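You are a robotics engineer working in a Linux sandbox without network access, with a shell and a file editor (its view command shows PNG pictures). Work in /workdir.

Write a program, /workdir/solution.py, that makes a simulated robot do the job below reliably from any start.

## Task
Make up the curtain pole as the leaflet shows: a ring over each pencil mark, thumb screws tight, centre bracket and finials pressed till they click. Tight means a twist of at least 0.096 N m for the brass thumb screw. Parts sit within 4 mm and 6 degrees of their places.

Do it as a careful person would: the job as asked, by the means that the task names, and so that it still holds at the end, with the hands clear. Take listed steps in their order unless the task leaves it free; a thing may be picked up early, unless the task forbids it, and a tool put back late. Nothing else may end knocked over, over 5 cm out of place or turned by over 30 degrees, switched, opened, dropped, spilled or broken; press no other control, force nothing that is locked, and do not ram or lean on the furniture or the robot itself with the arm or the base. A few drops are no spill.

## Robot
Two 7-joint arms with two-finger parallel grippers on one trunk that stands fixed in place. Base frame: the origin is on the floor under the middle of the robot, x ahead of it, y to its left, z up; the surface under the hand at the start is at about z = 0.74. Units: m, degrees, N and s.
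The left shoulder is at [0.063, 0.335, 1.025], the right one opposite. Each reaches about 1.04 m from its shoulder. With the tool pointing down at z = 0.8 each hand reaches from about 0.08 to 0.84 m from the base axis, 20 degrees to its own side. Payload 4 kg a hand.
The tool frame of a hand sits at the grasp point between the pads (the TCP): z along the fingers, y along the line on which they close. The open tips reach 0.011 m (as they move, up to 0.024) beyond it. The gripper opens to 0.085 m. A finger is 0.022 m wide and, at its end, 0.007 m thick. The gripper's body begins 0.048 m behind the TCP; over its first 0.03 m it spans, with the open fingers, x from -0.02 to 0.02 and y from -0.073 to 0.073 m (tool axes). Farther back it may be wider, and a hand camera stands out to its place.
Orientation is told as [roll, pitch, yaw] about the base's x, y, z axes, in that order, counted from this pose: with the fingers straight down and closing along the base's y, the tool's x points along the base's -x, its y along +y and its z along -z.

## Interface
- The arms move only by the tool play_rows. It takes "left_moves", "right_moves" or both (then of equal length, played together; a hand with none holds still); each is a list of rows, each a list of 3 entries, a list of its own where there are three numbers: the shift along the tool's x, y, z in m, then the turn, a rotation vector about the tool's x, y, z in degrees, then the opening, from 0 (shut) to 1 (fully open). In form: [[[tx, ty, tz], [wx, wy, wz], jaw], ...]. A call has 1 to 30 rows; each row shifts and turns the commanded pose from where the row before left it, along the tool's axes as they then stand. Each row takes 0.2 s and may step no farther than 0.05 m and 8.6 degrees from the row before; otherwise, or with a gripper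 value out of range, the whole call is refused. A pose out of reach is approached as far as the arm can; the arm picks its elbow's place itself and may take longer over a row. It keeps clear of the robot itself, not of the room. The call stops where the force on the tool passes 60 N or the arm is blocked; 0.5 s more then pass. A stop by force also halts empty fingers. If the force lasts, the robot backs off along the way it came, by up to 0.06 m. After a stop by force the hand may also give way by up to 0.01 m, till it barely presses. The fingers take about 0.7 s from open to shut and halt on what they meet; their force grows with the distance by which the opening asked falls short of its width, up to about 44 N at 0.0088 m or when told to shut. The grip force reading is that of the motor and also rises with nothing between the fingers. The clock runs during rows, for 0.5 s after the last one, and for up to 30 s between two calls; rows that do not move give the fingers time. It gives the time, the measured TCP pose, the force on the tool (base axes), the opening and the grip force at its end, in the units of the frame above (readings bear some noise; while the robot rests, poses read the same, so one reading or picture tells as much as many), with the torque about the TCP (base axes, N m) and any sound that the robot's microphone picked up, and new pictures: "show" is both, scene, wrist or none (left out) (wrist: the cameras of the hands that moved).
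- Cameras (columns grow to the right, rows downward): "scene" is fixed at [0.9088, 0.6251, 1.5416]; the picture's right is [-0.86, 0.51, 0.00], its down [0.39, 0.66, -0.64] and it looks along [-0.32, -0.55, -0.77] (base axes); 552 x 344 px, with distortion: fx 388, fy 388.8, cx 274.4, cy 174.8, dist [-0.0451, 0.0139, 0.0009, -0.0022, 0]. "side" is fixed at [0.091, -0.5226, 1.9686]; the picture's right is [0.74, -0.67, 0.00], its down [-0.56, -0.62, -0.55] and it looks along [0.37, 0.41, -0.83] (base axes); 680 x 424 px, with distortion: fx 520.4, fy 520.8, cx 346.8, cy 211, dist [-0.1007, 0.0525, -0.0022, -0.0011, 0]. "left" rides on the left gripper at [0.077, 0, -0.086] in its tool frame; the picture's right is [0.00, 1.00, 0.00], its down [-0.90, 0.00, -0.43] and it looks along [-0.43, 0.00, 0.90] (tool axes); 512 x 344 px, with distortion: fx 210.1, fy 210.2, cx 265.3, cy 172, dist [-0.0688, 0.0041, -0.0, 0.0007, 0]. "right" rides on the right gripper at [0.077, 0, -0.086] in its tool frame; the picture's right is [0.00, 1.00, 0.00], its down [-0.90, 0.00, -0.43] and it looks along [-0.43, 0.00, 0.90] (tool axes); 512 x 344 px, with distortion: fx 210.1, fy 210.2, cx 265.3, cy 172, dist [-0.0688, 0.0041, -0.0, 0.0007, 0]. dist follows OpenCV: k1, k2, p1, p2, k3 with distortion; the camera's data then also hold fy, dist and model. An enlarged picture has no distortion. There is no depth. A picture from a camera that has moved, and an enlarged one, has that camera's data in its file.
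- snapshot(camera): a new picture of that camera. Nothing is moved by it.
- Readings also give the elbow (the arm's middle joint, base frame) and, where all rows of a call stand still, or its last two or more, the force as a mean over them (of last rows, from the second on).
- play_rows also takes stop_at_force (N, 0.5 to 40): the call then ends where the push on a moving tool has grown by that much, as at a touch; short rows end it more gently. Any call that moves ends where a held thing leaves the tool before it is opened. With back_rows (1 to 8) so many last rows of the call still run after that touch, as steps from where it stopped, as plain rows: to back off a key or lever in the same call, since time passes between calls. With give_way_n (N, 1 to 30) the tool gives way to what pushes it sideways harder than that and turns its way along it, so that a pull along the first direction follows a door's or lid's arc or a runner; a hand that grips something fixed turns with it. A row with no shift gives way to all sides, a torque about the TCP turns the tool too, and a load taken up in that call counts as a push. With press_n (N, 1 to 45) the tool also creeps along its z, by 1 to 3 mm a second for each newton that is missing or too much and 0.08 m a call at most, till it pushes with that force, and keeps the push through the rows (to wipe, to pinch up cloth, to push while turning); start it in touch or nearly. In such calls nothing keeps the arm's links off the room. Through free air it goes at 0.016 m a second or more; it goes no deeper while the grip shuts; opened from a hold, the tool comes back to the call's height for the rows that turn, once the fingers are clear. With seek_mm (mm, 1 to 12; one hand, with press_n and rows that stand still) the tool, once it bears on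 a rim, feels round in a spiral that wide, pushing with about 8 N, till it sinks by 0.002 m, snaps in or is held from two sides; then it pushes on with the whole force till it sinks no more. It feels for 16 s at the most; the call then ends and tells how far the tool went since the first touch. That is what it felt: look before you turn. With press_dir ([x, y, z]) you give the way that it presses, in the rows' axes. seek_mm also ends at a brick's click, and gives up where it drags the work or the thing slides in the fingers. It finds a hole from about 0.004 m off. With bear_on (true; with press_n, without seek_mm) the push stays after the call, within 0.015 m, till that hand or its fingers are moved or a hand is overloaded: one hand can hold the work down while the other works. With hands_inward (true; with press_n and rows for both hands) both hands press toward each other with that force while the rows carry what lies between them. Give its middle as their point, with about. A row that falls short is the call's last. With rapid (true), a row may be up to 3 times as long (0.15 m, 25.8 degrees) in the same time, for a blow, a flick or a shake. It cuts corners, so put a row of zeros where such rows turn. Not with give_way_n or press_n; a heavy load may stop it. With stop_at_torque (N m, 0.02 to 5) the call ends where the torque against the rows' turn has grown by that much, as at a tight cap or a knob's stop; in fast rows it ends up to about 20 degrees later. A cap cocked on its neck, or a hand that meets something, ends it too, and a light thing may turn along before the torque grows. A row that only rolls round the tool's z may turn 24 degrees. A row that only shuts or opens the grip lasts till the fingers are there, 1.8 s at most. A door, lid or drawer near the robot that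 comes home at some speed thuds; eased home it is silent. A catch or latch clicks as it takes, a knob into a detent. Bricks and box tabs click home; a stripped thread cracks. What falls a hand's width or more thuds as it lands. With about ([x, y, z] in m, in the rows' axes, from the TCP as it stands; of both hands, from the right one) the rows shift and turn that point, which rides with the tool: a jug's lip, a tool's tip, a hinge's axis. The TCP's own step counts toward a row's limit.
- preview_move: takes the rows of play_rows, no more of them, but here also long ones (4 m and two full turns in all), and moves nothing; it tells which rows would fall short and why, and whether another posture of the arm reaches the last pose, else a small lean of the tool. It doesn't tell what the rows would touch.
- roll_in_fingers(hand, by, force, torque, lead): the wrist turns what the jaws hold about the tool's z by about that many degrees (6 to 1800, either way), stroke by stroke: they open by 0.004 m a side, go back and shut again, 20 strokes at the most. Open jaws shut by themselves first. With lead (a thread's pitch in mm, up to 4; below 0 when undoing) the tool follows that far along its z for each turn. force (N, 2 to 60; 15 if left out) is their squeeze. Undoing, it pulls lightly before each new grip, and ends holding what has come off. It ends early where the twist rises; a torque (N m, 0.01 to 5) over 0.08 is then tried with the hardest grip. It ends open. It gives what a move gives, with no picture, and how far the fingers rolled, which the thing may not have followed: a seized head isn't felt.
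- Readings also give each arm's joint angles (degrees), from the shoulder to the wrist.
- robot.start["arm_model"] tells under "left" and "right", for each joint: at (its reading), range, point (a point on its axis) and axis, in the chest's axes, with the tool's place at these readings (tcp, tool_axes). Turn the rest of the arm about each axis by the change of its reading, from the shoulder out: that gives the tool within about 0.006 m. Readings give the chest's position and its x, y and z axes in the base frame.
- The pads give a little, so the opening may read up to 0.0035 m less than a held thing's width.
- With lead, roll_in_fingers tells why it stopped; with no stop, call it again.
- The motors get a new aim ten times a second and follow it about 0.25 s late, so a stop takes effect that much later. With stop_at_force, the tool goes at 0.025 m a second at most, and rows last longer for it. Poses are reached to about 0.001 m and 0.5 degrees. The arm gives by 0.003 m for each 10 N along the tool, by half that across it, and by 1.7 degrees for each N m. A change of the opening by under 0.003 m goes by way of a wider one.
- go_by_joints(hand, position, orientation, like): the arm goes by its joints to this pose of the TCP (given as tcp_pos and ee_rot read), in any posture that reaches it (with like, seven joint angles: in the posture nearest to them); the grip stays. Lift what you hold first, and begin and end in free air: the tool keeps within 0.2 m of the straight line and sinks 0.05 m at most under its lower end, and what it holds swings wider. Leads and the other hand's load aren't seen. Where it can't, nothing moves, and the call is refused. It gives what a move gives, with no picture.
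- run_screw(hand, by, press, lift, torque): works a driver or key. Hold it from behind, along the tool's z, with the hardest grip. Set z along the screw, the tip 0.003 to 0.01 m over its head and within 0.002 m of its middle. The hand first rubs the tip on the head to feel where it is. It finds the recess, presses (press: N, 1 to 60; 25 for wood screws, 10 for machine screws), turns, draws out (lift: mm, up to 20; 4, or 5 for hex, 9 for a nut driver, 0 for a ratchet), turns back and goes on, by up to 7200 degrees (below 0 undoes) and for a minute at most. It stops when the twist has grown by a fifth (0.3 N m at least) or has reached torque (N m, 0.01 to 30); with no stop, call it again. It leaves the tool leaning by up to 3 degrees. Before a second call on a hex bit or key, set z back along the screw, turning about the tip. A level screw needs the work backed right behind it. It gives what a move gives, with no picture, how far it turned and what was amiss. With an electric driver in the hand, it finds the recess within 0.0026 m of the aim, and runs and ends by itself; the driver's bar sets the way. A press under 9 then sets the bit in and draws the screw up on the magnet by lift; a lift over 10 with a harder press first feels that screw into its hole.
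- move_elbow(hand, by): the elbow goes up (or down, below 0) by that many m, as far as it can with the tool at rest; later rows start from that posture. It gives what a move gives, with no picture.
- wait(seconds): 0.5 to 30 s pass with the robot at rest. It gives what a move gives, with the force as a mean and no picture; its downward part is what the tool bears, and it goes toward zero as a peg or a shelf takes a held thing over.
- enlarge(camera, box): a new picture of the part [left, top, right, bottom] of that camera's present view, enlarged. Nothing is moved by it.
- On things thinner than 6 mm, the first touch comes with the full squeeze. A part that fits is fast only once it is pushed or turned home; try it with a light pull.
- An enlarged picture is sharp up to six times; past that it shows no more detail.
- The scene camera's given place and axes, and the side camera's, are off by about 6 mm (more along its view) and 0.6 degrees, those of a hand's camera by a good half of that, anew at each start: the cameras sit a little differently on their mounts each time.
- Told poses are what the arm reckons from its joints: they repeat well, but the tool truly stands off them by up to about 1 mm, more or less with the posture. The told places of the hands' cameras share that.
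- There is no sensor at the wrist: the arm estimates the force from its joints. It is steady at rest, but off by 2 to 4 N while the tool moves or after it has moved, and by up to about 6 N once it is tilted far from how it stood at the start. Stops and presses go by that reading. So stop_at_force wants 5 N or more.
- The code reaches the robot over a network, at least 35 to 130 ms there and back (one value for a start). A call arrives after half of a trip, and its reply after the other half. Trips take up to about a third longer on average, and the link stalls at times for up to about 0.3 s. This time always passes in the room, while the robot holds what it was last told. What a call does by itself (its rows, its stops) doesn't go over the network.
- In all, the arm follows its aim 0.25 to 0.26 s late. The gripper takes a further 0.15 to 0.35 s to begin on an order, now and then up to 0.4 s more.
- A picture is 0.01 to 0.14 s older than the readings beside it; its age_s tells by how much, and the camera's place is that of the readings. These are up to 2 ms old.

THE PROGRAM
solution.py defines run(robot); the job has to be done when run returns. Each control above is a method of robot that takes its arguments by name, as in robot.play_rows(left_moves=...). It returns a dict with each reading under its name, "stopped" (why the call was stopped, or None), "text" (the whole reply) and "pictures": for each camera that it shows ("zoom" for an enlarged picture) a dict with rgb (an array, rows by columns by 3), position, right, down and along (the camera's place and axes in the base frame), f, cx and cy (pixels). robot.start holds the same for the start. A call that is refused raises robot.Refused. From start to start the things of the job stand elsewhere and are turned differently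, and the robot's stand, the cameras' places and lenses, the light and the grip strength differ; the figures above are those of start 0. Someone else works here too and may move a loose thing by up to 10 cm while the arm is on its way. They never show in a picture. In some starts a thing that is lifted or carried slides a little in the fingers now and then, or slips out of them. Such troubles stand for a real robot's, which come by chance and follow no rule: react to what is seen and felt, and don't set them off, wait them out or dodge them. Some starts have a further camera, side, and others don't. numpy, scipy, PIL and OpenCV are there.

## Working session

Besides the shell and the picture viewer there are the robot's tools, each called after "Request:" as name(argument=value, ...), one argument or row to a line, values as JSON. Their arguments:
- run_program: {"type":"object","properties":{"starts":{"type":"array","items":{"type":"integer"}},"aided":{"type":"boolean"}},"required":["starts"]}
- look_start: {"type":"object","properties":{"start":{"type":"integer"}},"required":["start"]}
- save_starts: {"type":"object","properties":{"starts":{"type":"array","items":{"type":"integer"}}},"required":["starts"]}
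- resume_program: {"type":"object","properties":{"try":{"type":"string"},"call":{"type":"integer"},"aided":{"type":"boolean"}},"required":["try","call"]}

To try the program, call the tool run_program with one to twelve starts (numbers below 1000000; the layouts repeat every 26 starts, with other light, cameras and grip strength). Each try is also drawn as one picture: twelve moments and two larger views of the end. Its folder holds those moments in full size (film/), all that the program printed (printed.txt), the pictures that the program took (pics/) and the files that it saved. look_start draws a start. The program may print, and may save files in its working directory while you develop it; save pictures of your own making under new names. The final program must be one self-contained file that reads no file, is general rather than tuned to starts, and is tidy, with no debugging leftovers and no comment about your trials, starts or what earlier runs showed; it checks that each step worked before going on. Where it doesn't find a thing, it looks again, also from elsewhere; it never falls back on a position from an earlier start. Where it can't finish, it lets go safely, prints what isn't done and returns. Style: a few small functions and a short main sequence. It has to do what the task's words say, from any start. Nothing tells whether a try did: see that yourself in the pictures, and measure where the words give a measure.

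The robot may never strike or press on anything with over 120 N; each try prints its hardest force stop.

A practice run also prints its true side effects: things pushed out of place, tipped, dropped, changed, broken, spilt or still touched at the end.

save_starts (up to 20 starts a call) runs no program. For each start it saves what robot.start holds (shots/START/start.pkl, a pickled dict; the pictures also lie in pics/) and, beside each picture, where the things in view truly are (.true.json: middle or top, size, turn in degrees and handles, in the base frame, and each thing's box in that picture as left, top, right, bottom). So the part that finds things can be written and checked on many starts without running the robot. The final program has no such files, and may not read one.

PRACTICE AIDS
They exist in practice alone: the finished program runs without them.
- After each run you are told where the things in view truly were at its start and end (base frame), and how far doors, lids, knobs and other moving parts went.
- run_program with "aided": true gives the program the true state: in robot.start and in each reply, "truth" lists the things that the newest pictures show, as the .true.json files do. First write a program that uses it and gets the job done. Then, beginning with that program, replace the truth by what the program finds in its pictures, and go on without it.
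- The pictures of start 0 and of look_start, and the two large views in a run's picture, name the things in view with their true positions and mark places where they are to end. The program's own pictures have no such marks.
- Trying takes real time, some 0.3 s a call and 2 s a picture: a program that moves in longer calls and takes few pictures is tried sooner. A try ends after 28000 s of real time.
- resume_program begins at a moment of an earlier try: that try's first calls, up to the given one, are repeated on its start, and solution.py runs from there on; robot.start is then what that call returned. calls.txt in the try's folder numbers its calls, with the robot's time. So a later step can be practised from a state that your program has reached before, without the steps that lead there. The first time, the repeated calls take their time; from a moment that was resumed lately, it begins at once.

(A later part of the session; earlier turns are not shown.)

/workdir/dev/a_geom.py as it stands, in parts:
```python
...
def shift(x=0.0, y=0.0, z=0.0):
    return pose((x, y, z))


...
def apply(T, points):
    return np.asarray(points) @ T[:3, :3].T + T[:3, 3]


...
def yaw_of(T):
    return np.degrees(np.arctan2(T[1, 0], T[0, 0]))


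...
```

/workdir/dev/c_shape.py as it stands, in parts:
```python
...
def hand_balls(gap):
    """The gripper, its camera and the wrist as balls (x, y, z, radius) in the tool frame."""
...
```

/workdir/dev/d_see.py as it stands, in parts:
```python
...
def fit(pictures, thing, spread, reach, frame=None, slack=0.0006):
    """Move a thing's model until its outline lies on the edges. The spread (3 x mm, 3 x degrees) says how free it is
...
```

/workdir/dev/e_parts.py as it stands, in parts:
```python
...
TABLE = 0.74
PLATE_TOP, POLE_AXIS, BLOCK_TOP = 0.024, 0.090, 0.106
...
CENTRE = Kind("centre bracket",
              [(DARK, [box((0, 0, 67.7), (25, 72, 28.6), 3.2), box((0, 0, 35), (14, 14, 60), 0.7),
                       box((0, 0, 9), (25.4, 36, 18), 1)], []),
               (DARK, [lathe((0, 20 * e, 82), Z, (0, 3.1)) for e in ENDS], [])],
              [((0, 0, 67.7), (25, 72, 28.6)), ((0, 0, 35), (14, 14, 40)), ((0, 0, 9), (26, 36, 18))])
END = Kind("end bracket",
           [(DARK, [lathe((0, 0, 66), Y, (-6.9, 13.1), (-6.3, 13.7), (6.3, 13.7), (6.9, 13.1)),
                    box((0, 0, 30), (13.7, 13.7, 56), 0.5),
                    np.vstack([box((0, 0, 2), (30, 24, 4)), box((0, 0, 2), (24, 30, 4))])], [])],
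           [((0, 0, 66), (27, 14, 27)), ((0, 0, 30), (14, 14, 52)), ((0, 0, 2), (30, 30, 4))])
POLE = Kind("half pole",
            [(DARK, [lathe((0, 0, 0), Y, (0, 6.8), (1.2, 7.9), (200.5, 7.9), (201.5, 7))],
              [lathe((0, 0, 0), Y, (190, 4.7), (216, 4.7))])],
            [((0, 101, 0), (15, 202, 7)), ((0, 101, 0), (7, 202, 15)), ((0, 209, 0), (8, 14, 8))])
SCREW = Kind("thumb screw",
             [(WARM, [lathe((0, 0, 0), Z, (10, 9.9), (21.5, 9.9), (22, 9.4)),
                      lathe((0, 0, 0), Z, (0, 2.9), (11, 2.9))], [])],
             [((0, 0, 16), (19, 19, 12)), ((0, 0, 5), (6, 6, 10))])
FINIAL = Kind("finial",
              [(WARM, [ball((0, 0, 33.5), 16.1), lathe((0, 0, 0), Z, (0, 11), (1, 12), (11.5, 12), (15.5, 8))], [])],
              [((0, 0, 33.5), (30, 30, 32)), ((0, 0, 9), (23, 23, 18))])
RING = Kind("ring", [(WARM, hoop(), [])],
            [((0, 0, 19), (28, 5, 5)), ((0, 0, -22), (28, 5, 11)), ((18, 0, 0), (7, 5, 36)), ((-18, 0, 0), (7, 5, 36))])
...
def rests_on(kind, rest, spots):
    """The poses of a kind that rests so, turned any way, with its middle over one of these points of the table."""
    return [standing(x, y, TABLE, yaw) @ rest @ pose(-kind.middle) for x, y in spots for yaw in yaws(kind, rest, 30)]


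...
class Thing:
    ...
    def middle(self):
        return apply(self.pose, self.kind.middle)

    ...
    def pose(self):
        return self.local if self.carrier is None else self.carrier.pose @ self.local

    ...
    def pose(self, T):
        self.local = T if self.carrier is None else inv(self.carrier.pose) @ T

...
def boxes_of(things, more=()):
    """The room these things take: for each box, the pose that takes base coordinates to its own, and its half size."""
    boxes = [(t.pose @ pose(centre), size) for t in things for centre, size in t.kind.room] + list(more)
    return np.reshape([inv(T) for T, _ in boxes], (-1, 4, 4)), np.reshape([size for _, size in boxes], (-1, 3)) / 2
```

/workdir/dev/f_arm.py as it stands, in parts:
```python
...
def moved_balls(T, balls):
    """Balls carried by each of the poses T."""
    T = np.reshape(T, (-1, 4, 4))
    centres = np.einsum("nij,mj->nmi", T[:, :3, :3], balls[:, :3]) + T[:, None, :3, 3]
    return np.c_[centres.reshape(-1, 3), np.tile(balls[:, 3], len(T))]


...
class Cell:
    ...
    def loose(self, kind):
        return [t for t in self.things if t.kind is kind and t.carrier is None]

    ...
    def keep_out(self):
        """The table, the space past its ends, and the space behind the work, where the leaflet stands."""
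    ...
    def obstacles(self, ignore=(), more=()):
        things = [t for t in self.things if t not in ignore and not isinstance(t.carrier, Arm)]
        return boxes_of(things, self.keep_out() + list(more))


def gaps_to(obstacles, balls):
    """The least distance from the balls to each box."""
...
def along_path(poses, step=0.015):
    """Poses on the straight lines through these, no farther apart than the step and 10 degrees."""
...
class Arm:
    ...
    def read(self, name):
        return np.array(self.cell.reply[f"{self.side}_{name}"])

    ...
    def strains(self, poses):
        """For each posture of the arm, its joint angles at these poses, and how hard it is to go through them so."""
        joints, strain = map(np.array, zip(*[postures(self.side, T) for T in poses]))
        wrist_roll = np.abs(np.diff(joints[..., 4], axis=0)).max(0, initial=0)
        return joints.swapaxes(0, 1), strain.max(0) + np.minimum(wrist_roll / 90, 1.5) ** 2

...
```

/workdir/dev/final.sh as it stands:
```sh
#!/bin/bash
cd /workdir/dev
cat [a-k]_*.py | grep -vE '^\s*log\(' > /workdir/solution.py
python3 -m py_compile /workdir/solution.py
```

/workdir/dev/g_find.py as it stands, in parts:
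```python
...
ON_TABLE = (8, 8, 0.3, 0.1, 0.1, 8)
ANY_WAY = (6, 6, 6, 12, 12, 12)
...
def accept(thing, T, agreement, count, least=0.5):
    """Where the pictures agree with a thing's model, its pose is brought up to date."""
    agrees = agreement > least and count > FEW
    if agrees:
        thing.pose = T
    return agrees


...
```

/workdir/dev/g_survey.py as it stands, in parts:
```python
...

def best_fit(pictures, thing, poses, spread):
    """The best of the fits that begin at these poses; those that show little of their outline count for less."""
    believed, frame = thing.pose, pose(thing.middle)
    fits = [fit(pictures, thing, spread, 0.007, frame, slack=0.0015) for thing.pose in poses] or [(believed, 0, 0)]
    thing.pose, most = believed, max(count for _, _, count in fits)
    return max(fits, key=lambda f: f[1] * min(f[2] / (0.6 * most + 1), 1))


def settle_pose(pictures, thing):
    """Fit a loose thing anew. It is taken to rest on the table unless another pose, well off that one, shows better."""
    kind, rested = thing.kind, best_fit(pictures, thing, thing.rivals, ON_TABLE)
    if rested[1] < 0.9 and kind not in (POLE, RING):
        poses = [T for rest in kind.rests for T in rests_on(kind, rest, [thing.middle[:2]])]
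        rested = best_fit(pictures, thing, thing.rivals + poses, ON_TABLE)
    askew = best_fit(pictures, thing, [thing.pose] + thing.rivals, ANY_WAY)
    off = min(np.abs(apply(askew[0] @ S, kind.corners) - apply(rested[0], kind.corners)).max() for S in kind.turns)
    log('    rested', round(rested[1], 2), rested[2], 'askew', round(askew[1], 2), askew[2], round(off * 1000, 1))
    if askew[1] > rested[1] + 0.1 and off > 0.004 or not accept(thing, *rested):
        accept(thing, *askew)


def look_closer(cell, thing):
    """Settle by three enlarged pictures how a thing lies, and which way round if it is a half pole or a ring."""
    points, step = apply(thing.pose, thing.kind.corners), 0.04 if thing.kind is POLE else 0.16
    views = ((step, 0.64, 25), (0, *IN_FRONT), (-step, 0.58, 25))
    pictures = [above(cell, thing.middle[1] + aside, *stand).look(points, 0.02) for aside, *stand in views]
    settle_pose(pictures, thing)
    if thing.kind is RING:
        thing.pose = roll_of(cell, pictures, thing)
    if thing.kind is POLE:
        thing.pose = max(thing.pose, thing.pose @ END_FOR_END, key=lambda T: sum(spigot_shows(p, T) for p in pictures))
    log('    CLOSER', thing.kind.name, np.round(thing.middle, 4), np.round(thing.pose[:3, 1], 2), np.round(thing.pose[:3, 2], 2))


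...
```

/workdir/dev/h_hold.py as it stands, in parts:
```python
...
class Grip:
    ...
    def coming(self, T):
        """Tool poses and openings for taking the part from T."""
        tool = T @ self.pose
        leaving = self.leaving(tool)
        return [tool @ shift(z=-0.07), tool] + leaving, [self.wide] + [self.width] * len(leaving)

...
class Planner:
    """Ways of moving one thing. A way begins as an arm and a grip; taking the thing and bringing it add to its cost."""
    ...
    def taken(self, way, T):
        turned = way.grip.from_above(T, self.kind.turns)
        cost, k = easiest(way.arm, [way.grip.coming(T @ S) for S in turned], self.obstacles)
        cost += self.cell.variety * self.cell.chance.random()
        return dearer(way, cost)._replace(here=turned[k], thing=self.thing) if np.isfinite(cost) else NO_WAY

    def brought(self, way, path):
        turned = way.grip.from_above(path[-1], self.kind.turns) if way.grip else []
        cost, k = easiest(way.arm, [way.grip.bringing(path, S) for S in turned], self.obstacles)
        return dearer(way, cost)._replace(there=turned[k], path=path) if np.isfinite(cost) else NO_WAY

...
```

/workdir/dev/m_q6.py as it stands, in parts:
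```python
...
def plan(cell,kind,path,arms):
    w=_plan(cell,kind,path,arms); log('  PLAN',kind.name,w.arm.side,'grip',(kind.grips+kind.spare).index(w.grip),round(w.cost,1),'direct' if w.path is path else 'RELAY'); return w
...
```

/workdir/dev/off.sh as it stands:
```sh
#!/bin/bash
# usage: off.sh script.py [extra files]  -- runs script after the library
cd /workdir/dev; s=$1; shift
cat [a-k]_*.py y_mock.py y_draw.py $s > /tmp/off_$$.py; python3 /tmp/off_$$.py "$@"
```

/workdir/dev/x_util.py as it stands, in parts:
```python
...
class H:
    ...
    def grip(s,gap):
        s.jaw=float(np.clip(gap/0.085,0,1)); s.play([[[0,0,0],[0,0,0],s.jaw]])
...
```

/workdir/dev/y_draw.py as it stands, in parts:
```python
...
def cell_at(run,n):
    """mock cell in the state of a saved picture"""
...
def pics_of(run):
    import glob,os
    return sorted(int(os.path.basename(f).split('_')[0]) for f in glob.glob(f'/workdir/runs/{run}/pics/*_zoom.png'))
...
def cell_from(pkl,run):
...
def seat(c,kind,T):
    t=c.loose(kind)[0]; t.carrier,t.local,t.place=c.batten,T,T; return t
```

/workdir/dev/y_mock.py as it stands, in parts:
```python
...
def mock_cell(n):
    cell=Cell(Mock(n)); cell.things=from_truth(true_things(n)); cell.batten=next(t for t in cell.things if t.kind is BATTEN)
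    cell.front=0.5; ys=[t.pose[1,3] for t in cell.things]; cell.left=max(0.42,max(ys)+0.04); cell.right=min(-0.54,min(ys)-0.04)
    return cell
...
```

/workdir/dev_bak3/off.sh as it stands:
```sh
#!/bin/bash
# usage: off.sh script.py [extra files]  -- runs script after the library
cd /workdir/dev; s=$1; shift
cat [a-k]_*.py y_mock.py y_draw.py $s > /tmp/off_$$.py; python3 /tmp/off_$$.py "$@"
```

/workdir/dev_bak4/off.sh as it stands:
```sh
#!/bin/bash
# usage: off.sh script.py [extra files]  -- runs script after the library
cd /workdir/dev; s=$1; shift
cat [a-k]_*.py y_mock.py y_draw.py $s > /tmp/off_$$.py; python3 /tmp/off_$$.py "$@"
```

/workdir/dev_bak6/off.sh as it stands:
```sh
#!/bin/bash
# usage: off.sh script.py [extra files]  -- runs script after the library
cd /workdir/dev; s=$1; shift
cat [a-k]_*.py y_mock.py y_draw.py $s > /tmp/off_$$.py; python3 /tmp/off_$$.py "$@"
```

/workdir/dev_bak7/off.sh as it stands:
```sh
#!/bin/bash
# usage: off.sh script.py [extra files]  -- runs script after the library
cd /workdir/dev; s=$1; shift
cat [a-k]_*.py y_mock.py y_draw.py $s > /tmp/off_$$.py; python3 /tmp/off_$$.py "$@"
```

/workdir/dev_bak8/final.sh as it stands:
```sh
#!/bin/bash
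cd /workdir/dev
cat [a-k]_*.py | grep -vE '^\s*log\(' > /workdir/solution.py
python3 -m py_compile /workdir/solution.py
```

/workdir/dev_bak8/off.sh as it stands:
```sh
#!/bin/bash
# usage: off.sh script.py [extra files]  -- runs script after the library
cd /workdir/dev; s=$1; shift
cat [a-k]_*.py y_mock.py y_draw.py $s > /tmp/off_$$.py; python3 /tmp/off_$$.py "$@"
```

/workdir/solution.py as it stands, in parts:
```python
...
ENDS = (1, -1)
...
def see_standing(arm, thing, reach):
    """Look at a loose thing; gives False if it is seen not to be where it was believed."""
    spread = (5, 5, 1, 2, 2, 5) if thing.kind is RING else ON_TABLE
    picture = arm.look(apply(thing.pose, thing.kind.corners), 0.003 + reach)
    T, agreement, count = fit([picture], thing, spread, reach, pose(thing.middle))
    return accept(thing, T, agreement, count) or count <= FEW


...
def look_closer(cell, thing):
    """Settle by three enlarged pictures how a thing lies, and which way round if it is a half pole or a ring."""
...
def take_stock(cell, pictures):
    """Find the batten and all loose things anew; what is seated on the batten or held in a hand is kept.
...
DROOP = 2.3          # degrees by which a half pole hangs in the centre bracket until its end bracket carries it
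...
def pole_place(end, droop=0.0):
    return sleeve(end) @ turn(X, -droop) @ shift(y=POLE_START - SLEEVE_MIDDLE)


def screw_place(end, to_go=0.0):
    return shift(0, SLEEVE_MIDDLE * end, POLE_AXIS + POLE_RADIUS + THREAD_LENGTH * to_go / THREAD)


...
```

Request:
run_program(
  starts=[1002,227,257,332],
)

```text
start 1002: the program ran to its end; ended at 450 s after 260 calls; force stops 0; side effects: none; picture: runs/043_start1002/film.png
truly, at the start (base frame, m): oak batten middle [0.809, -0.085, 0.758], turned 90.0 degrees; half pole middle [0.554, -0.201, 0.764], turned -177.0 degrees; end bracket middle [0.687, -0.221, 0.779], turned -137.0 degrees; half pole middle [0.606, -0.204, 0.764], turned -177.0 degrees; end bracket middle [0.769, -0.44, 0.779], turned -45.0 degrees; brass curtain ring middle [0.579, 0.186, 0.778], turned -97.0 degrees; brass curtain ring middle [0.575, 0.152, 0.778], turned -97.0 degrees; brass curtain ring middle [0.571, 0.119, 0.778], turned -97.0 degrees; brass curtain ring middle [0.567, 0.085, 0.778], turned -97.0 degrees; brass curtain ring middle [0.562, 0.051, 0.778], turned -97.0 degrees; brass curtain ring middle [0.558, 0.017, 0.778], turned -97.0 degrees; centre bracket middle [0.676, -0.355, 0.781], turned 98.0 degrees; brass thumb screw middle [0.674, 0.021, 0.751], turned -89.0 degrees; brass ball finial middle [0.71, -0.032, 0.765], turned -146.0 degrees; brass thumb screw middle [0.59, 0.298, 0.751], turned -90.0 degrees; brass ball finial middle [0.678, -0.448, 0.765], turned 136.0 degrees
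truly, at the end (base frame, m): oak batten middle [0.81, -0.085, 0.758], turned 90.0 degrees; half pole middle [0.809, 0.025, 0.827], turned 177.0 degrees; end bracket middle [0.687, -0.221, 0.779], turned -137.0 degrees; half pole middle [0.81, -0.195, 0.827], turned 10.0 degrees; end bracket middle [0.769, -0.44, 0.779], turned -45.0 degrees; brass curtain ring middle [0.579, 0.185, 0.778], turned -97.0 degrees; brass curtain ring middle [0.575, 0.152, 0.778], turned -97.0 degrees; brass curtain ring middle [0.571, 0.119, 0.778], turned -97.0 degrees; brass curtain ring middle [0.567, 0.085, 0.778], turned -97.0 degrees; brass curtain ring middle [0.562, 0.051, 0.778], turned -97.0 degrees; brass curtain ring middle [0.558, 0.017, 0.778], turned -97.0 degrees; centre bracket middle [0.81, -0.085, 0.805], turned 90.0 degrees; brass thumb screw middle [0.81, -0.065, 0.855], turned -70.0 degrees; brass ball finial middle [0.71, -0.032, 0.765], turned -146.0 degrees; brass thumb screw middle [0.81, -0.105, 0.855], turned -147.0 degrees; brass ball finial middle [0.678, -0.448, 0.765], turned 136.0 degrees

start 227: the program ran to its end; ended at 482 s after 249 calls; force stops 0; side effects: none; picture: runs/043_start227/film.png
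truly, at the start (base frame, m): oak batten middle [0.791, -0.086, 0.758], turned -92.0 degrees; half pole middle [0.564, -0.11, 0.764], turned -165.0 degrees; end bracket middle [0.69, -0.225, 0.779], turned -164.0 degrees; half pole middle [0.616, -0.102, 0.764], turned -165.0 degrees; end bracket middle [0.542, -0.458, 0.779], turned -162.0 degrees; brass curtain ring middle [0.604, 0.365, 0.778], turned -92.0 degrees; brass curtain ring middle [0.603, 0.331, 0.778], turned -92.0 degrees; brass curtain ring middle [0.602, 0.297, 0.778], turned -92.0 degrees; brass curtain ring middle [0.601, 0.263, 0.778], turned -92.0 degrees; brass curtain ring middle [0.6, 0.229, 0.778], turned -92.0 degrees; brass curtain ring middle [0.598, 0.195, 0.778], turned -92.0 degrees; centre bracket middle [0.654, -0.328, 0.781], turned 24.0 degrees; brass thumb screw middle [0.749, 0.313, 0.751], turned -47.0 degrees; brass ball finial middle [0.561, -0.355, 0.765], turned -82.0 degrees; brass thumb screw middle [0.754, 0.264, 0.751], turned -113.0 degrees; brass ball finial middle [0.667, -0.427, 0.765], turned 41.0 degrees
truly, at the end (base frame, m): oak batten middle [0.792, -0.086, 0.758], turned -92.0 degrees; half pole middle [0.796, 0.024, 0.827], turned 175.0 degrees; end bracket middle [0.69, -0.225, 0.779], turned -164.0 degrees; half pole middle [0.789, -0.196, 0.828], turned 144.0 degrees; end bracket middle [0.542, -0.458, 0.779], turned -162.0 degrees; brass curtain ring middle [0.604, 0.365, 0.778], turned -92.0 degrees; brass curtain ring middle [0.603, 0.331, 0.778], turned -92.0 degrees; brass curtain ring middle [0.602, 0.297, 0.778], turned -92.0 degrees; brass curtain ring middle [0.601, 0.263, 0.778], turned -92.0 degrees; brass curtain ring middle [0.6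, 0.229, 0.778], turned -92.0 degrees; brass curtain ring middle [0.598, 0.195, 0.778], turned -92.0 degrees; centre bracket middle [0.792, -0.086, 0.805], turned 87.0 degrees; brass thumb screw middle [0.791, -0.106, 0.855], turned -73.0 degrees; brass ball finial middle [0.561, -0.355, 0.765], turned -82.0 degrees; brass thumb screw middle [0.793, -0.066, 0.855], turned -65.0 degrees; brass ball finial middle [0.667, -0.427, 0.765], turned 41.0 degrees

start 257: the program ran to its end; ended at 469 s after 244 calls; force stops 0; side effects: none; picture: runs/043_start257/film.png
truly, at the start (base frame, m): oak batten middle [0.847, -0.044, 0.758], turned -89.0 degrees; half pole middle [0.645, 0.041, 0.764], turned 173.0 degrees; end bracket middle [0.647, -0.362, 0.779], turned 5.0 degrees; half pole middle [0.696, 0.029, 0.764], turned 173.0 degrees; end bracket middle [0.728, -0.333, 0.779], turned 108.0 degrees; brass curtain ring middle [0.639, 0.357, 0.778], turned -101.0 degrees; brass curtain ring middle [0.633, 0.323, 0.778], turned -101.0 degrees; brass curtain ring middle [0.626, 0.29, 0.778], turned -101.0 degrees; brass curtain ring middle [0.62, 0.257, 0.778], turned -101.0 degrees; brass curtain ring middle [0.613, 0.223, 0.778], turned -101.0 degrees; brass curtain ring middle [0.607, 0.19, 0.778], turned -101.0 degrees; centre bracket middle [0.7, -0.591, 0.781], turned -79.0 degrees; brass thumb screw middle [0.72, 0.165, 0.751], turned 178.0 degrees; brass ball finial middle [0.63, -0.274, 0.765], turned -60.0 degrees; brass thumb screw middle [0.822, 0.307, 0.751], turned 13.0 degrees; brass ball finial middle [0.694, -0.161, 0.765], turned -7.0 degrees
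truly, at the end (base frame, m): oak batten middle [0.849, -0.044, 0.758], turned -89.0 degrees; half pole middle [0.851, 0.066, 0.827], turned 176.0 degrees; end bracket middle [0.647, -0.362, 0.779], turned 5.0 degrees; half pole middle [0.853, -0.154, 0.827], turned 11.0 degrees; end bracket middle [0.728, -0.333, 0.779], turned 108.0 degrees; brass curtain ring middle [0.639, 0.357, 0.778], turned -101.0 degrees; brass curtain ring middle [0.633, 0.323, 0.778], turned -101.0 degrees; brass curtain ring middle [0.626, 0.29, 0.778], turned -101.0 degrees; brass curtain ring middle [0.62, 0.257, 0.778], turned -101.0 degrees; brass curtain ring middle [0.613, 0.223, 0.778], turned -101.0 degrees; brass curtain ring middle [0.607, 0.19, 0.778], turned -101.0 degrees; centre bracket middle [0.849, -0.044, 0.805], turned -89.0 degrees; brass thumb screw middle [0.849, -0.024, 0.855], turned 92.0 degrees; brass ball finial middle [0.63, -0.274, 0.765], turned -60.0 degrees; brass thumb screw middle [0.85, -0.064, 0.855], turned 20.0 degrees; brass ball finial middle [0.694, -0.161, 0.765], turned -7.0 degrees

start 332: the program ran to its end; ended at 217 s after 85 calls; force stops 0; side effects: none; picture: runs/043_start332/film.png
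truly, at the start (base frame, m): oak batten middle [0.803, -0.01, 0.758], turned -100.0 degrees; half pole middle [0.58, -0.187, 0.764], turned -146.0 degrees; end bracket middle [0.714, -0.403, 0.779], turned -14.0 degrees; half pole middle [0.627, -0.163, 0.764], turned -146.0 degrees; end bracket middle [0.682, -0.698, 0.779], turned -71.0 degrees; brass curtain ring middle [0.593, 0.183, 0.778], turned -101.0 degrees; brass curtain ring middle [0.587, 0.15, 0.778], turned -101.0 degrees; brass curtain ring middle [0.58, 0.116, 0.778], turned -101.0 degrees; brass curtain ring middle [0.574, 0.083, 0.778], turned -101.0 degrees; brass curtain ring middle [0.568, 0.049, 0.778], turned -101.0 degrees; brass curtain ring middle [0.561, 0.016, 0.778], turned -101.0 degrees; centre bracket middle [0.885, -0.345, 0.781], turned 148.0 degrees; brass thumb screw middle [0.62, 0.345, 0.751], turned -147.0 degrees; brass ball finial middle [0.638, -0.356, 0.765], turned -129.0 degrees; brass thumb screw middle [0.689, 0.129, 0.751], turned -111.0 degrees; brass ball finial middle [0.734, -0.486, 0.765], turned 79.0 degrees
truly, at the end (base frame, m): oak batten middle [0.803, -0.01, 0.758], turned -100.0 degrees; half pole middle [0.58, -0.187, 0.764], turned -146.0 degrees; end bracket middle [0.714, -0.403, 0.779], turned -14.0 degrees; half pole middle [0.627, -0.163, 0.764], turned -146.0 degrees; end bracket middle [0.682, -0.698, 0.779], turned -71.0 degrees; brass curtain ring middle [0.593, 0.183, 0.778], turned -101.0 degrees; brass curtain ring middle [0.587, 0.15, 0.778], turned -101.0 degrees; brass curtain ring middle [0.58, 0.116, 0.778], turned -101.0 degrees; brass curtain ring middle [0.574, 0.083, 0.778], turned -101.0 degrees; brass curtain ring middle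 [0.568, 0.049, 0.778], turned -101.0 degrees; brass curtain ring middle [0.561, 0.016, 0.778], turned -101.0 degrees; centre bracket middle [0.885, -0.345, 0.781], turned 148.0 degrees; brass thumb screw middle [0.62, 0.345, 0.751], turned -147.0 degrees; brass ball finial middle [0.638, -0.356, 0.765], turned -129.0 degrees; brass thumb screw middle [0.689, 0.129, 0.751], turned -111.0 degrees; brass ball finial middle [0.734, -0.486, 0.765], turned 79.0 degrees
ELAY'); return w
                                                                           ~~~~~~~~~~~~~~~~~~~~~~~~~~~~~^^^^^^^^
ValueError: <<run_path>.Grip object at 0x7f44b793e200> is not in list
```

```bash
cd /workdir; grep -v "^  #" runs/043_start332/log.txt | cut -c1-200 | tail -90 | grep -v "fit batten"; echo; grep -h "screw rests\|TROUBLE\|rested" runs/043_start{1002,227,257}/log.txt | cut -c1-200
```

```text
    fit finial ['p0025', 'p0023'] d=[ 0.47 -0.67 -1.73] r=[ 3.34  3.5  -1.18] q=0.93 n=102 at [ 0.7344 -0.4852  0.7391]
      askew 0.8 0.82
    fit finial ['p0021', 'p0019'] d=[-0.05  0.75 -0.01] r=[-0.  -0.   0.2] q=0.91 n=91 at [ 0.638  -0.3552  0.74  ]
    fit finial ['p0021', 'p0019'] d=[-0.47 -4.34  0.  ] r=[ 0.    0.   -0.42] q=0.38 n=102 at [ 0.6352 -0.3878  0.752 ]
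    finial 0.8 [ 0.638 -0.355  0.765] False 1
    fit finial ['p0025', 'p0023'] d=[-0.87 -0.05 -0.02] r=[-0.   -0.    0.13] q=0.94 n=100 at [ 0.7331 -0.485   0.74  ]
    fit finial ['p0025', 'p0023'] d=[-1.59 -0.34  0.  ] r=[ 0.   -0.    2.15] q=0.41 n=106 at [ 0.7503 -0.5128  0.752 ]
    fit finial ['p0025', 'p0023'] d=[-0.42 -0.6  -1.29] r=[ 6.14  2.33 -0.39] q=0.91 n=100 at [ 0.734  -0.4857  0.7391]
      askew 0.8 0.82
    fit finial ['p0025', 'p0023'] d=[-0.87 -0.05 -0.02] r=[-0.   -0.    0.13] q=0.94 n=100 at [ 0.7331 -0.485   0.74  ]
    fit finial ['p0025', 'p0023'] d=[-1.59 -0.34  0.  ] r=[ 0.   -0.    2.15] q=0.41 n=106 at [ 0.7503 -0.5128  0.752 ]
    finial 0.8 [ 0.733 -0.485  0.765] False 1
    fit thumb screw ['p0006', 'p0014'] d=[ 0.73 -0.67 -0.  ] r=[-0.    0.   -0.01] q=0.78 n=51 at [0.6897 0.1293 0.74  ]
    fit thumb screw ['p0010', 'p0008'] d=[0.15 1.92 0.  ] r=[-0.    0.    0.39] q=0.60 n=55 at [0.6174 0.3343 0.7499]
    fit thumb screw ['p0010', 'p0008'] d=[-1.93 -0.71 -0.  ] r=[-0.   -0.    0.06] q=0.66 n=50 at [0.6211 0.3483 0.762 ]
    fit thumb screw ['p0006', 'p0014'] d=[-0.3  -0.88 -0.23] r=[ 0.56 -0.22 -0.15] q=0.62 n=52 at [0.6863 0.1256 0.7421]
      askew 0.79 0.77
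    fit thumb screw ['p0006', 'p0014'] d=[ 0.73 -0.67 -0.  ] r=[-0.    0.   -0.01] q=0.78 n=51 at [0.6897 0.1293 0.74  ]
    fit thumb screw ['p0006', 'p0014'] d=[1.88 0.16 0.  ] r=[-0.    0.    1.09] q=0.51 n=53 at [0.6965 0.1438 0.7499]
    fit thumb screw ['p0006', 'p0014'] d=[-1.69  0.81 -0.  ] r=[0.   0.   0.06] q=0.60 n=45 at [0.6903 0.1308 0.762 ]
    thumb screw 0.79 [0.69  0.129 0.751] False 1
    fit thumb screw ['p0010', 'p0008'] d=[ 1.09 -0.39 -0.  ] r=[-0.  0. -0.] q=0.80 n=50 at [0.6211 0.3456 0.74  ]
    fit thumb screw ['p0010', 'p0008'] d=[0.15 1.92 0.  ] r=[-0.    0.    0.39] q=0.60 n=55 at [0.6174 0.3343 0.7499]
    fit thumb screw ['p0010', 'p0008'] d=[-1.93 -0.71 -0.  ] r=[-0.   -0.    0.06] q=0.66 n=50 at [0.6211 0.3483 0.762 ]
    fit thumb screw ['p0010', 'p0008'] d=[-0.47  0.67  0.64] r=[ 1.12 -1.35 -0.81] q=0.87 n=52 at [0.6251 0.3428 0.7686]
      askew 0.81 0.78
    fit thumb screw ['p0010', 'p0008'] d=[ 1.09 -0.39 -0.  ] r=[-0.  0. -0.] q=0.80 n=50 at [0.6211 0.3456 0.74  ]
    fit thumb screw ['p0010', 'p0008'] d=[0.15 1.92 0.  ] r=[-0.    0.    0.39] q=0.60 n=55 at [0.6174 0.3343 0.7499]
    fit thumb screw ['p0010', 'p0008'] d=[-1.93 -0.71 -0.  ] r=[-0.   -0.    0.06] q=0.66 n=50 at [0.6211 0.3483 0.762 ]
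    thumb screw 0.81 [0.621 0.346 0.751] True 3
    fit half pole ['p0053', 'p0055'] d=[ 0.68  0.53 -0.02] r=[-0.   -0.   -0.13] q=0.94 n=596 at [ 0.6791 -0.2402  0.7639]
    fit half pole ['p0053', 'p0055'] d=[ 0.67  0.27 -1.83] r=[-5.16  6.64 -0.21] q=0.93 n=552 at [ 0.679  -0.2405  0.7633]
    fit half pole ['p0053', 'p0055'] d=[ 0.67  0.27 -1.83] r=[-5.16  6.64 -0.21] q=0.93 n=552 at [ 0.679  -0.2405  0.7633]
    rested 0.94 596 askew 0.93 552 3.1
    CLOSER half pole [ 0.6274 -0.1623  0.7639] [ 0.55 -0.83  0.  ] [-0.  0.  1.]
    fit half pole ['p0059', 'p0061'] d=[ 0.72 -0.98 -0.1 ] r=[0. 0. 0.] q=0.89 n=598 at [ 0.6398 -0.2762  0.7638]
    fit half pole ['p0059', 'p0061'] d=[ 0.72 -0.98 -0.15] r=[ 3.96 -6.22 -0.02] q=0.91 n=597 at [ 0.6398 -0.2762  0.764 ]
    fit half pole ['p0059', 'p0061'] d=[ 0.72 -0.98 -0.15] r=[ 3.96 -6.22 -0.02] q=0.91 n=597 at [ 0.6398 -0.2762  0.764 ]
    rested 0.89 598 askew 0.91 597 0.6
    CLOSER half pole [ 0.58   -0.1862  0.7638] [-0.55  0.83  0.  ] [ 0. -0.  1.]
    fit end bracket ['p0065', 'p0067'] d=[-0.34 -0.49  0.08] r=[ 0.   -0.    0.38] q=0.76 n=469 at [ 0.6823 -0.6983  0.7401]
    fit end bracket ['p0065', 'p0067'] d=[-0.35 -0.29  0.1 ] r=[-0.03  0.    0.33] q=0.99 n=462 at [ 0.6823 -0.6982  0.7401]
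    fit end bracket ['p0065', 'p0067'] d=[ 0.27 -0.27  0.25] r=[-0.    0.14  6.11] q=0.99 n=461 at [ 0.6822 -0.6982  0.7406]
    fit end bracket ['p0065', 'p0067'] d=[-1.19  0.95  1.  ] r=[-1.73 -1.13  0.21] q=0.76 n=458 at [ 0.6822 -0.6981  0.741 ]
    fit end bracket ['p0065', 'p0067'] d=[-0.44 -0.08  0.57] r=[-0.34 -0.08  0.32] q=0.99 n=462 at [ 0.6822 -0.6982  0.7406]
    rested 0.99 462 askew 0.99 462 0.6
    CLOSER end bracket [ 0.6823 -0.6981  0.7799] [ 0.33 -0.94  0.  ] [0. 0. 1.]
    fit end bracket ['p0071', 'p0073'] d=[ 0.83 -0.56 -0.14] r=[-0.01 -0.01 -0.77] q=1.00 n=438 at [ 0.715  -0.4031  0.7399]
    fit end bracket ['p0071', 'p0073'] d=[ 0.86 -0.57 -0.03] r=[-0.01  0.   -0.7 ] q=0.69 n=439 at [ 0.7151 -0.4031  0.74  ]
    fit end bracket ['p0071', 'p0073'] d=[ 0.83 -0.57 -0.48] r=[-0.16 -0.33 -1.09] q=0.99 n=435 at [ 0.7153 -0.4032  0.7395]
    fit end bracket ['p0071', 'p0073'] d=[ 0.83 -0.57 -0.48] r=[-0.16 -0.33 -1.09] q=0.99 n=435 at [ 0.7153 -0.4032  0.7395]
    fit end bracket ['p0071', 'p0073'] d=[-1.45  0.08  0.35] r=[-0.9  -3.49 -0.42] q=0.71 n=422 at [ 0.7152 -0.403   0.7404]
    rested 1.0 438 askew 0.99 435 0.5
    CLOSER end bracket [ 0.715  -0.403   0.7796] [-0.97  0.25 -0.  ] [-0.  0.  1.]
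    fit thumb screw ['p0078', 'p0083'] d=[-0.22 -0.55 -0.03] r=[-0.    0.    0.04] q=0.97 n=163 at [0.6209 0.3451 0.74  ]
    fit thumb screw ['p0078', 'p0083'] d=[ 0.19 -0.34  0.01] r=[ 0.  -0.   0.7] q=0.70 n=192 at [0.6177 0.3339 0.7499]
    fit thumb screw ['p0078', 'p0083'] d=[ 0.21 -1.45  0.02] r=[ 0.    0.   -0.16] q=0.69 n=160 at [0.6213 0.3468 0.762 ]
    fit thumb screw ['p0078', 'p0083'] d=[-0.36 -0.83 -0.09] r=[-2.78  1.39 -0.09] q=1.00 n=163 at [0.6205 0.3442 0.7399]
    fit thumb screw ['p0078', 'p0083'] d=[-0.36 -0.83 -0.09] r=[-2.78  1.39 -0.09] q=1.00 n=163 at [0.6205 0.3442 0.7399]
    fit thumb screw ['p0078', 'p0083'] d=[-0.16 -1.33  2.97] r=[1.24 0.07 1.39] q=0.69 n=194 at [0.6175 0.3329 0.7526]
    fit thumb screw ['p0078', 'p0083'] d=[-0.05 -3.05  9.16] r=[-1.39  1.61  0.13] q=0.98 n=163 at [0.6213 0.3455 0.7711]
    rested 0.97 163 askew 1.0 163 0.8
    CLOSER thumb screw [0.6209 0.3451 0.751 ] [-0.  1. -0.] [0. 0. 1.]
STEP 1 making room
STATE 1 call 85 time 217.1 real 264
STEP 2 centre bracket
STATE 2 call 85 time 217.1 real 264
Traceback (most recent call last):
  File "solution.py", line 2358, in run
    try: body(robot)
         ~~~~^^^^^^^
  File "solution.py", line 2432, in run
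    if not attempt(cell,name,*step): builtins.print('NOT DONE',name); break
           ~~~~~~~^^^^^^^^^^^^^^^^^
  File "solution.py", line 2260, in attempt
    if (not tries or done(name, recover, cell)) and done(name, step, cell, *arguments):
                                                    ~~~~^^^^^^^^^^^^^^^^^^^^^^^^^^^^^^
  File "solution.py", line 2403, in done
    action(*arguments)
    ~~~~~~^^^^^^^^^^^^
  File "solution.py", line 1968, in fit_centre_bracket
    arm = fetch(cell, CENTRE, [start, home])
  File "solution.py", line 1730, in fetch
    way = plan(cell, kind, places, arms or list(cell.arms.values()))
  File "solution.py", line 2419, in plan
    w=_plan(cell,kind,path,arms); log('  PLAN',kind.name,w.arm.side,'grip',(kind.grips+kind.spare).index(w.grip),round(w.cost,1),'direct' if w.path is path else 'RELAY'); return w
                                                                           ~~~~~~~~~~~~~~~~~~~~~~~~~~~~~^^^^^^^^
ValueError: <<run_path>.Grip object at 0x7f44b793e200> is not in list

END real 266 calls 85 pics 34

    rested 0.92 566 askew 0.91 566 1.7
    rested 0.86 552 askew 0.94 491 3.2
    rested 0.86 725 askew 0.85 744 1.6
    rested 1.0 419 askew 1.0 419 0.4
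    rested 1.0 425 askew 1.0 424 0.8
    rested 0.93 165 askew 0.99 163 28.8
    rested 0.84 167 askew 0.87 165 3.1
    screw rests at [-0.08  0.11  3.35]
    screw rests at [-0.28 -0.63  1.45]
    screw rests at [0.5  0.59 1.73]
    screw rests at [ 0.67 -0.37 -0.25]
    rested 0.97 595 askew 0.98 596 0.8
    rested 0.98 596 askew 0.98 596 1.0
    rested 0.99 427 askew 0.99 427 0.3
    rested 1.0 219 askew 1.0 219 1.1
    rested 1.0 169 askew 1.0 172 1.0
    rested 0.99 169 askew 0.99 170 1.5
    screw rests at [-0.01 -0.41  1.09]
    screw rests at [-0.22  0.08 -0.81]
    screw rests at [ 0.12 -0.32  0.92]
    screw rests at [-0.64  0.92 -1.13]
    rested 0.99 579 askew 0.98 560 1.9
    rested 0.98 559 askew 0.99 580 0.7
    rested 1.0 435 askew 1.0 433 0.6
    rested 0.97 398 askew 0.97 393 0.8
    rested 0.89 169 askew 0.89 170 1.0
    rested 1.0 167 askew 0.99 165 0.4
    screw rests at [ 0.66 -0.43  1.77]
    screw rests at [ 0.48 -0.27  0.  ]
    screw rests at [ 0.41 -0.02  0.97]
    screw rests at [ 0.11  0.23 -0.81]
```

```bash
cd /workdir; grep -h "PLAN\|STEP\|TROUBLE" runs/040_start332/log.txt | head -20 | cut -c1-200; grep -n "PLAN" dev/m_full.py; grep -h "centre bracket 0\." runs/040_start332/log.txt runs/043_start332/log.txt
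```

```text
STEP 0 finding the parts
STEP 1 making room
STEP 2 centre bracket
TROUBLE centre bracket no centre bracket that can be brought to its place ['fit_centre_bracket:1795', 'fetch:1553', 'plan:2245']
  PLAN centre bracket right grip 4 5.0 direct
STEP 3 left half pole
  PLAN half pole left grip 1 0.8 direct
STEP 4 right half pole
  PLAN half pole right grip 1 0.7 direct
STEP 5 left thumb screw
  PLAN thumb screw right grip 0 0.1 direct
STEP 6 right thumb screw
  PLAN thumb screw right grip 1 0.9 direct
STEP 7 left ring 1
  PLAN ring left grip 4 2.4 direct
STEP 8 left ring 2
  PLAN ring left grip 4 2.5 direct
STEP 9 left ring 3
  PLAN ring left grip 4 2.7 direct
TROUBLE left ring 3 the left hand does not hold the part ['hang_ring:1970', 'fetch:1554', 'carry:1485', 'check_grip:1425']
20:    w=_plan(cell,kind,path,arms); log('  PLAN',kind.name,w.arm.side,'grip',(kind.grips+kind.spare).index(w.grip),round(w.cost,1),'direct' if w.path is path else 'RELAY'); return w
    centre bracket 0.74 [ 0.888 -0.342  0.781] False 1
    centre bracket 0.76 [ 0.886 -0.346  0.781] False 1
    centre bracket 0.75 [ 0.886 -0.346  0.781] False 1
    centre bracket 0.72 [ 0.887 -0.343  0.781] False 1
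    centre bracket 0.76 [ 0.885 -0.345  0.781] False 1
```

```bash
cd /workdir/dev; cat > y_a.txt <<'EOF'
log=lambda *a:print(*a)
import glob
run='043_start332'
n=max(int(f[-8:-4]) for f in glob.glob(f'/workdir/runs/{run}/p0*.pkl'))
c,a,p=cell_at(run,n)
for t in c.things: print(t.kind.name,np.round(t.middle,3),round(yaw_of(t.pose)))
b=c.loose(CENTRE)[0]
home=shift(z=PLATE_TOP); path=[c.batten.pose@shift(z=0.022)@home,c.batten.pose@home]
P=Planner(c,b)
for w in P.every:
    t=P.taken(w,b.pose); e=P.brought(w,path)
    print(w.arm.side,(CENTRE.grips+CENTRE.spare).index(w.grip),round(t.cost,1),round(e.cost,1))
w=plan(c,CENTRE,path,list(c.arms.values()))
print(w.cost,w.arm.side,w.grip.width,np.round(w.grip.pose,3),np.round(b.pose@w.here@w.grip.pose,3),np.round(w.path[0],3))
fr,h=P.obstacles
for g in CENTRE.grips:
  for S in CENTRE.turns:
    poses,op=g.coming(b.pose@S)
    balls=np.vstack([moved_balls(along_path(poses[n:n + 2]), hand_balls(gap)) for n, gap in enumerate(op)])
    gp=gaps_to(P.obstacles,balls); print(CENTRE.grips.index(g),np.round(poses[1][:3,2],2),round(gp.min()*1000,1),gp.argmin(),len(gp),np.round(c.arms['right'].strains(poses)[1].min(),1))
EOF
OMP_NUM_THREADS=1 ./off.sh y_a.txt
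```

```text
batten [ 0.803 -0.01   0.758] -10
ring [0.593 0.184 0.778] 170
ring [0.587 0.151 0.778] 169
ring [0.581 0.117 0.778] 168
ring [0.574 0.083 0.778] 169
ring [0.568 0.05  0.778] 170
ring [0.561 0.017 0.778] 170
ring rack [0.578 0.1   0.756] 169
half pole [ 0.627 -0.162  0.764] -146
half pole [ 0.58  -0.186  0.764] 34
pole cradle [ 0.603 -0.175  0.752] 35
screw block [0.687 0.194 0.749] 3
centre bracket [ 0.885 -0.345  0.781] 60
end bracket [ 0.682 -0.698  0.78 ] -161
end bracket [ 0.715 -0.403  0.78 ] 76
finial [ 0.638 -0.355  0.765] 0
finial [ 0.733 -0.485  0.765] 0
thumb screw [0.69  0.129 0.751] 0
thumb screw [0.621 0.346 0.751] 0
left 0 inf 0.0
right 0 inf 0.0
left 1 inf 0.4
right 1 inf 0.4
left 2 inf inf
right 2 inf inf
left 3 inf 1.2
right 3 inf 1.2
left 4 inf 2.0
right 4 inf 1.8
left 5 inf inf
right 5 inf inf
left 6 inf 2.7
right 6 inf 2.5
left 7 inf inf
right 7 inf inf
left 8 inf inf
right 8 inf inf
left 9 inf inf
right 9 inf inf
left 10 inf 3.3
right 10 inf 3.2
left 11 inf inf
right 11 inf inf
26.593729681306886 right 0.025 [[ 0.     1.     0.    -0.   ]
 [ 0.766 -0.     0.643 -0.008]
 [ 0.643  0.    -0.766  0.084]
 [ 0.     0.     0.     1.   ]] [[ 0.665 -0.496  0.558  0.878]
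 [-0.38  -0.868 -0.319 -0.341]
 [ 0.643 -0.    -0.766  0.823]
 [ 0.     0.     0.     1.   ]] [[1.    0.    0.    0.54 ]
 [0.    1.    0.    0.28 ]
 [0.    0.    1.    0.743]
 [0.    0.    0.    1.   ]]
0 [ 0.26  0.46 -0.85] 31.1 57 58 inf
0 [-0.26 -0.46 -0.85] 15.2 57 58 inf
1 [ 0.33  0.58 -0.74] 33.2 57 58 inf
1 [-0.33 -0.58 -0.74] 10.4 57 58 inf
2 [ 0.17  0.3  -0.94] 28.8 57 58 inf
2 [-0.17 -0.3  -0.94] 18.7 57 58 inf
3 [ 0.39  0.68 -0.62] 34.2 57 58 inf
3 [-0.39 -0.68 -0.62] 2.6 57 58 inf
4 [ 0.44  0.77 -0.47] 33.8 57 58 inf
4 [-0.44 -0.77 -0.47] -21.9 57 58 inf
5 [ 0.04  0.08 -1.  ] 25.5 57 58 inf
5 [-0.04 -0.08 -1.  ] 22.9 57 58 inf
6 [ 0.43  0.75 -0.5 ] 38.5 57 58 inf
6 [-0.43 -0.75 -0.5 ] -18.7 57 58 inf
7 [0.42 0.74 0.53] -144.8 54 58 inf
7 [-0.42 -0.74  0.53] -144.8 54 58 inf
```

View /workdir/runs/043_start332/film.png

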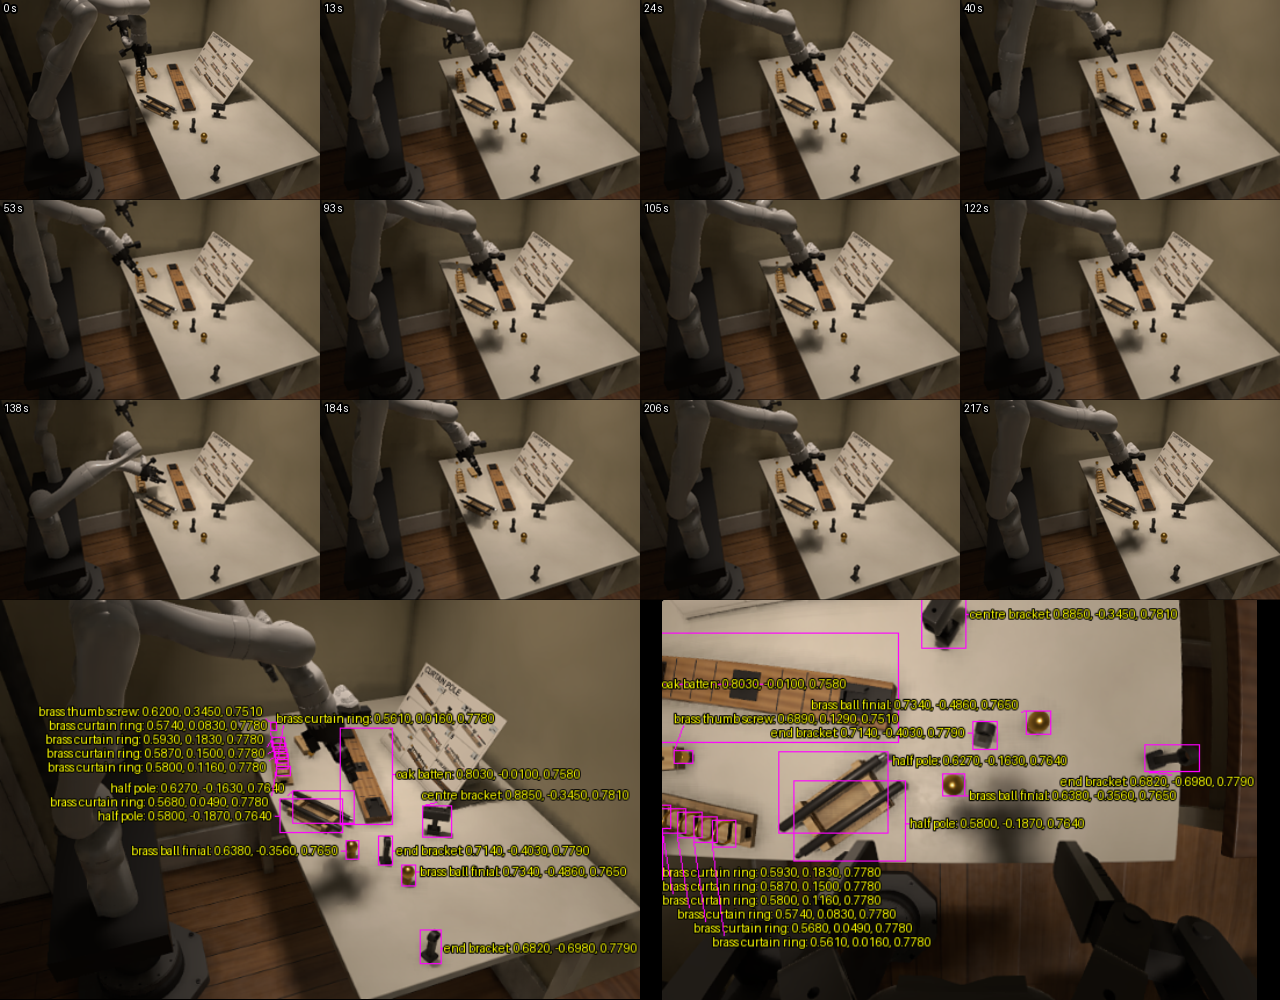

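```bash
cd /workdir/dev; python3 - <<'EOF'
s = open('g_survey.py').read()
a = s.index('def best_fit'); b = s.index('def look_closer')
s = s[:a] + '''def best_fit(cell, pictures, thing, poses, spread):
    """The best of the fits that begin at these poses and do not end in mid-air; those that show little of their
    outline count for less."""
    believed, frame, others = thing.pose, pose(thing.middle), cell.obstacles([thing])
    fits = [fit(pictures, thing, spread, 0.007, frame, slack=0.0015) for thing.pose in poses]
    fits = [f for f in fits if gaps_to(others, moved_balls(f[0], thing.kind.balls)).min() < 0.007] or [(believed, 0, 0)]
    thing.pose, most = believed, max(count for _, _, count in fits)
    return max(fits, key=lambda f: f[1] * min(f[2] / (0.6 * most + 1), 1))


def settle_pose(cell, pictures, thing):
    """Fit a loose thing anew. It is taken to rest on the table unless another pose, well off that one, shows better."""
    kind, rested = thing.kind, best_fit(cell, pictures, thing, thing.rivals, ON_TABLE)
    if rested[1] < 0.9 and kind not in (POLE, RING):
        poses = [T for rest in kind.rests for T in rests_on(kind, rest, [thing.middle[:2]])]
        rested = best_fit(cell, pictures, thing, thing.rivals + poses, ON_TABLE)
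    askew = best_fit(cell, pictures, thing, [thing.pose] + thing.rivals, ANY_WAY)
    off = min(np.abs(apply(askew[0] @ S, kind.corners) - apply(rested[0], kind.corners)).max() for S in kind.turns)
    log('    rested', round(rested[1], 2), rested[2], 'askew', round(askew[1], 2), askew[2], round(off * 1000, 1))
    if askew[1] > rested[1] + 0.1 and off > 0.004 or not accept(thing, *rested):
        accept(thing, *askew)


''' + s[b:]
s = s.replace('    settle_pose(pictures, thing)\n', '    settle_pose(cell, pictures, thing)\n')
open('g_survey.py', 'w').write(s)
EOF
cat > /tmp/t2.txt <<'EOF'
log=lambda *a:None
c=mock_cell(3)
ob=boxes_of([],c.keep_out()[:1])
for kind in (CENTRE,END,SCREW,FINIAL,POLE,RING):
    print(kind.name,[round(gaps_to(ob,moved_balls(rests_on(kind,r,[(0.7,0)])[0],kind.balls)).min()*1000,1) for r in kind.rests])
rng=np.random.default_rng(0)
for kind in (CENTRE,END,SCREW,FINIAL,POLE,RING):
    g=[]
    for k in range(300):
        R=pose(R=Rotation.random(random_state=k).as_matrix()); T=shift(0.7,0,TABLE-apply(R,np.vstack(kind.solids))[:,2].min())@R
        g.append(gaps_to(ob,moved_balls(T,kind.balls)).min()*1000)
    print(kind.name,np.round(np.quantile(g,[0,0.5,0.9,1]),1))
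EOF
OMP_NUM_THREADS=1 ./off.sh /tmp/t2.txt; for k in 1 3; do (OMP_NUM_THREADS=1 ./off.sh y_a.txt $k > /tmp/o$k.txt 2>&1 &) ; done
```

```text
centre bracket [np.float64(0.8), np.float64(0.5), np.float64(0.8)]
end bracket [np.float64(0.8), np.float64(0.8), np.float64(1.0)]
thumb screw [np.float64(0.8), np.float64(1.2), np.float64(0.8)]
finial [np.float64(0.8), np.float64(1.0)]
half pole [np.float64(1.2)]
ring [np.float64(0.7)]
centre bracket [1.2 3.6 5.3 5.7]
end bracket [-1.6  1.   2.   3.3]
thumb screw [-0.1  1.9  2.6  3.2]
finial [-3.8 -0.5  3.1  3.8]
half pole [-12.9   1.7   2.3   2.8]
ring [-8.2 -3.5 -0.4  0.6]
```

```bash
cd /workdir/dev; cat > y_1002.txt <<'EOF'
log=lambda *a:print(*a) if 'rested' in str(a) or 'CLOSER' in str(a) else None
run='042_start1002'
k=int(sys.argv[1])
ov,cl,ap=[((1225,1248),(1323,1326,1328),1334),((1339,1362),(1436,1439,1442),1446),((1451,1474),(1548,1551,1553),1557),((1562,1586),(1660,1663,1665),1670)][k]
c,get=cell_from('/tmp/c1002.pkl',run)
seat(c,CENTRE,shift(z=PLATE_TOP)); [seat(c,POLE,pole_place(e,DROOP)) for e in ENDS]; seat(c,SCREW,screw_place(1))
ns=[n for n in pics_of(run) if ov[0]<=n<=ov[1]]
take_stock(c,[get(n,'left' if j<6 else 'right',0.03) for j,n in enumerate(ns)])
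s=c.loose(SCREW)[0]
ps=[get(n,sd,0.03) for n,sd in zip(cl,('left','right','right'))]; it=iter(ps)
above=lambda *a:types.SimpleNamespace(look=lambda *a:next(it))
look_closer(c,s)
p=get(ap,'right',0.05); print(see_standing(c.arms['right'],s,0.012))
EOF
for k in 1 3; do OMP_NUM_THREADS=1 ./off.sh y_1002.txt $k > /tmp/o$k.txt 2>&1 & done; wait; cat /tmp/o1.txt /tmp/o3.txt; ./final.sh; awk 'length>120' /workdir/solution.py; python3 -m pyflakes /workdir/solution.py 2>/dev/null; wc -l /workdir/solution.py; md5sum /workdir/solution.py; cp -r /workdir/dev /workdir/dev_bak9
```

```text
    rested 0.92 190 askew 0.78 161 17.9
    CLOSER thumb screw [ 0.6224 -0.0615  0.7499] [0.99 0.1  0.  ] [ 0.1  -0.99  0.  ]
True
    rested 0.99 189 askew 0.78 162 18.5
    CLOSER thumb screw [ 0.6225 -0.0612  0.7499] [ 0.99  0.12 -0.  ] [ 0.12 -0.99  0.  ]
True
2267 /workdir/solution.py
61ada470003b639cfe62c9cc4540260b  /workdir/solution.py
```

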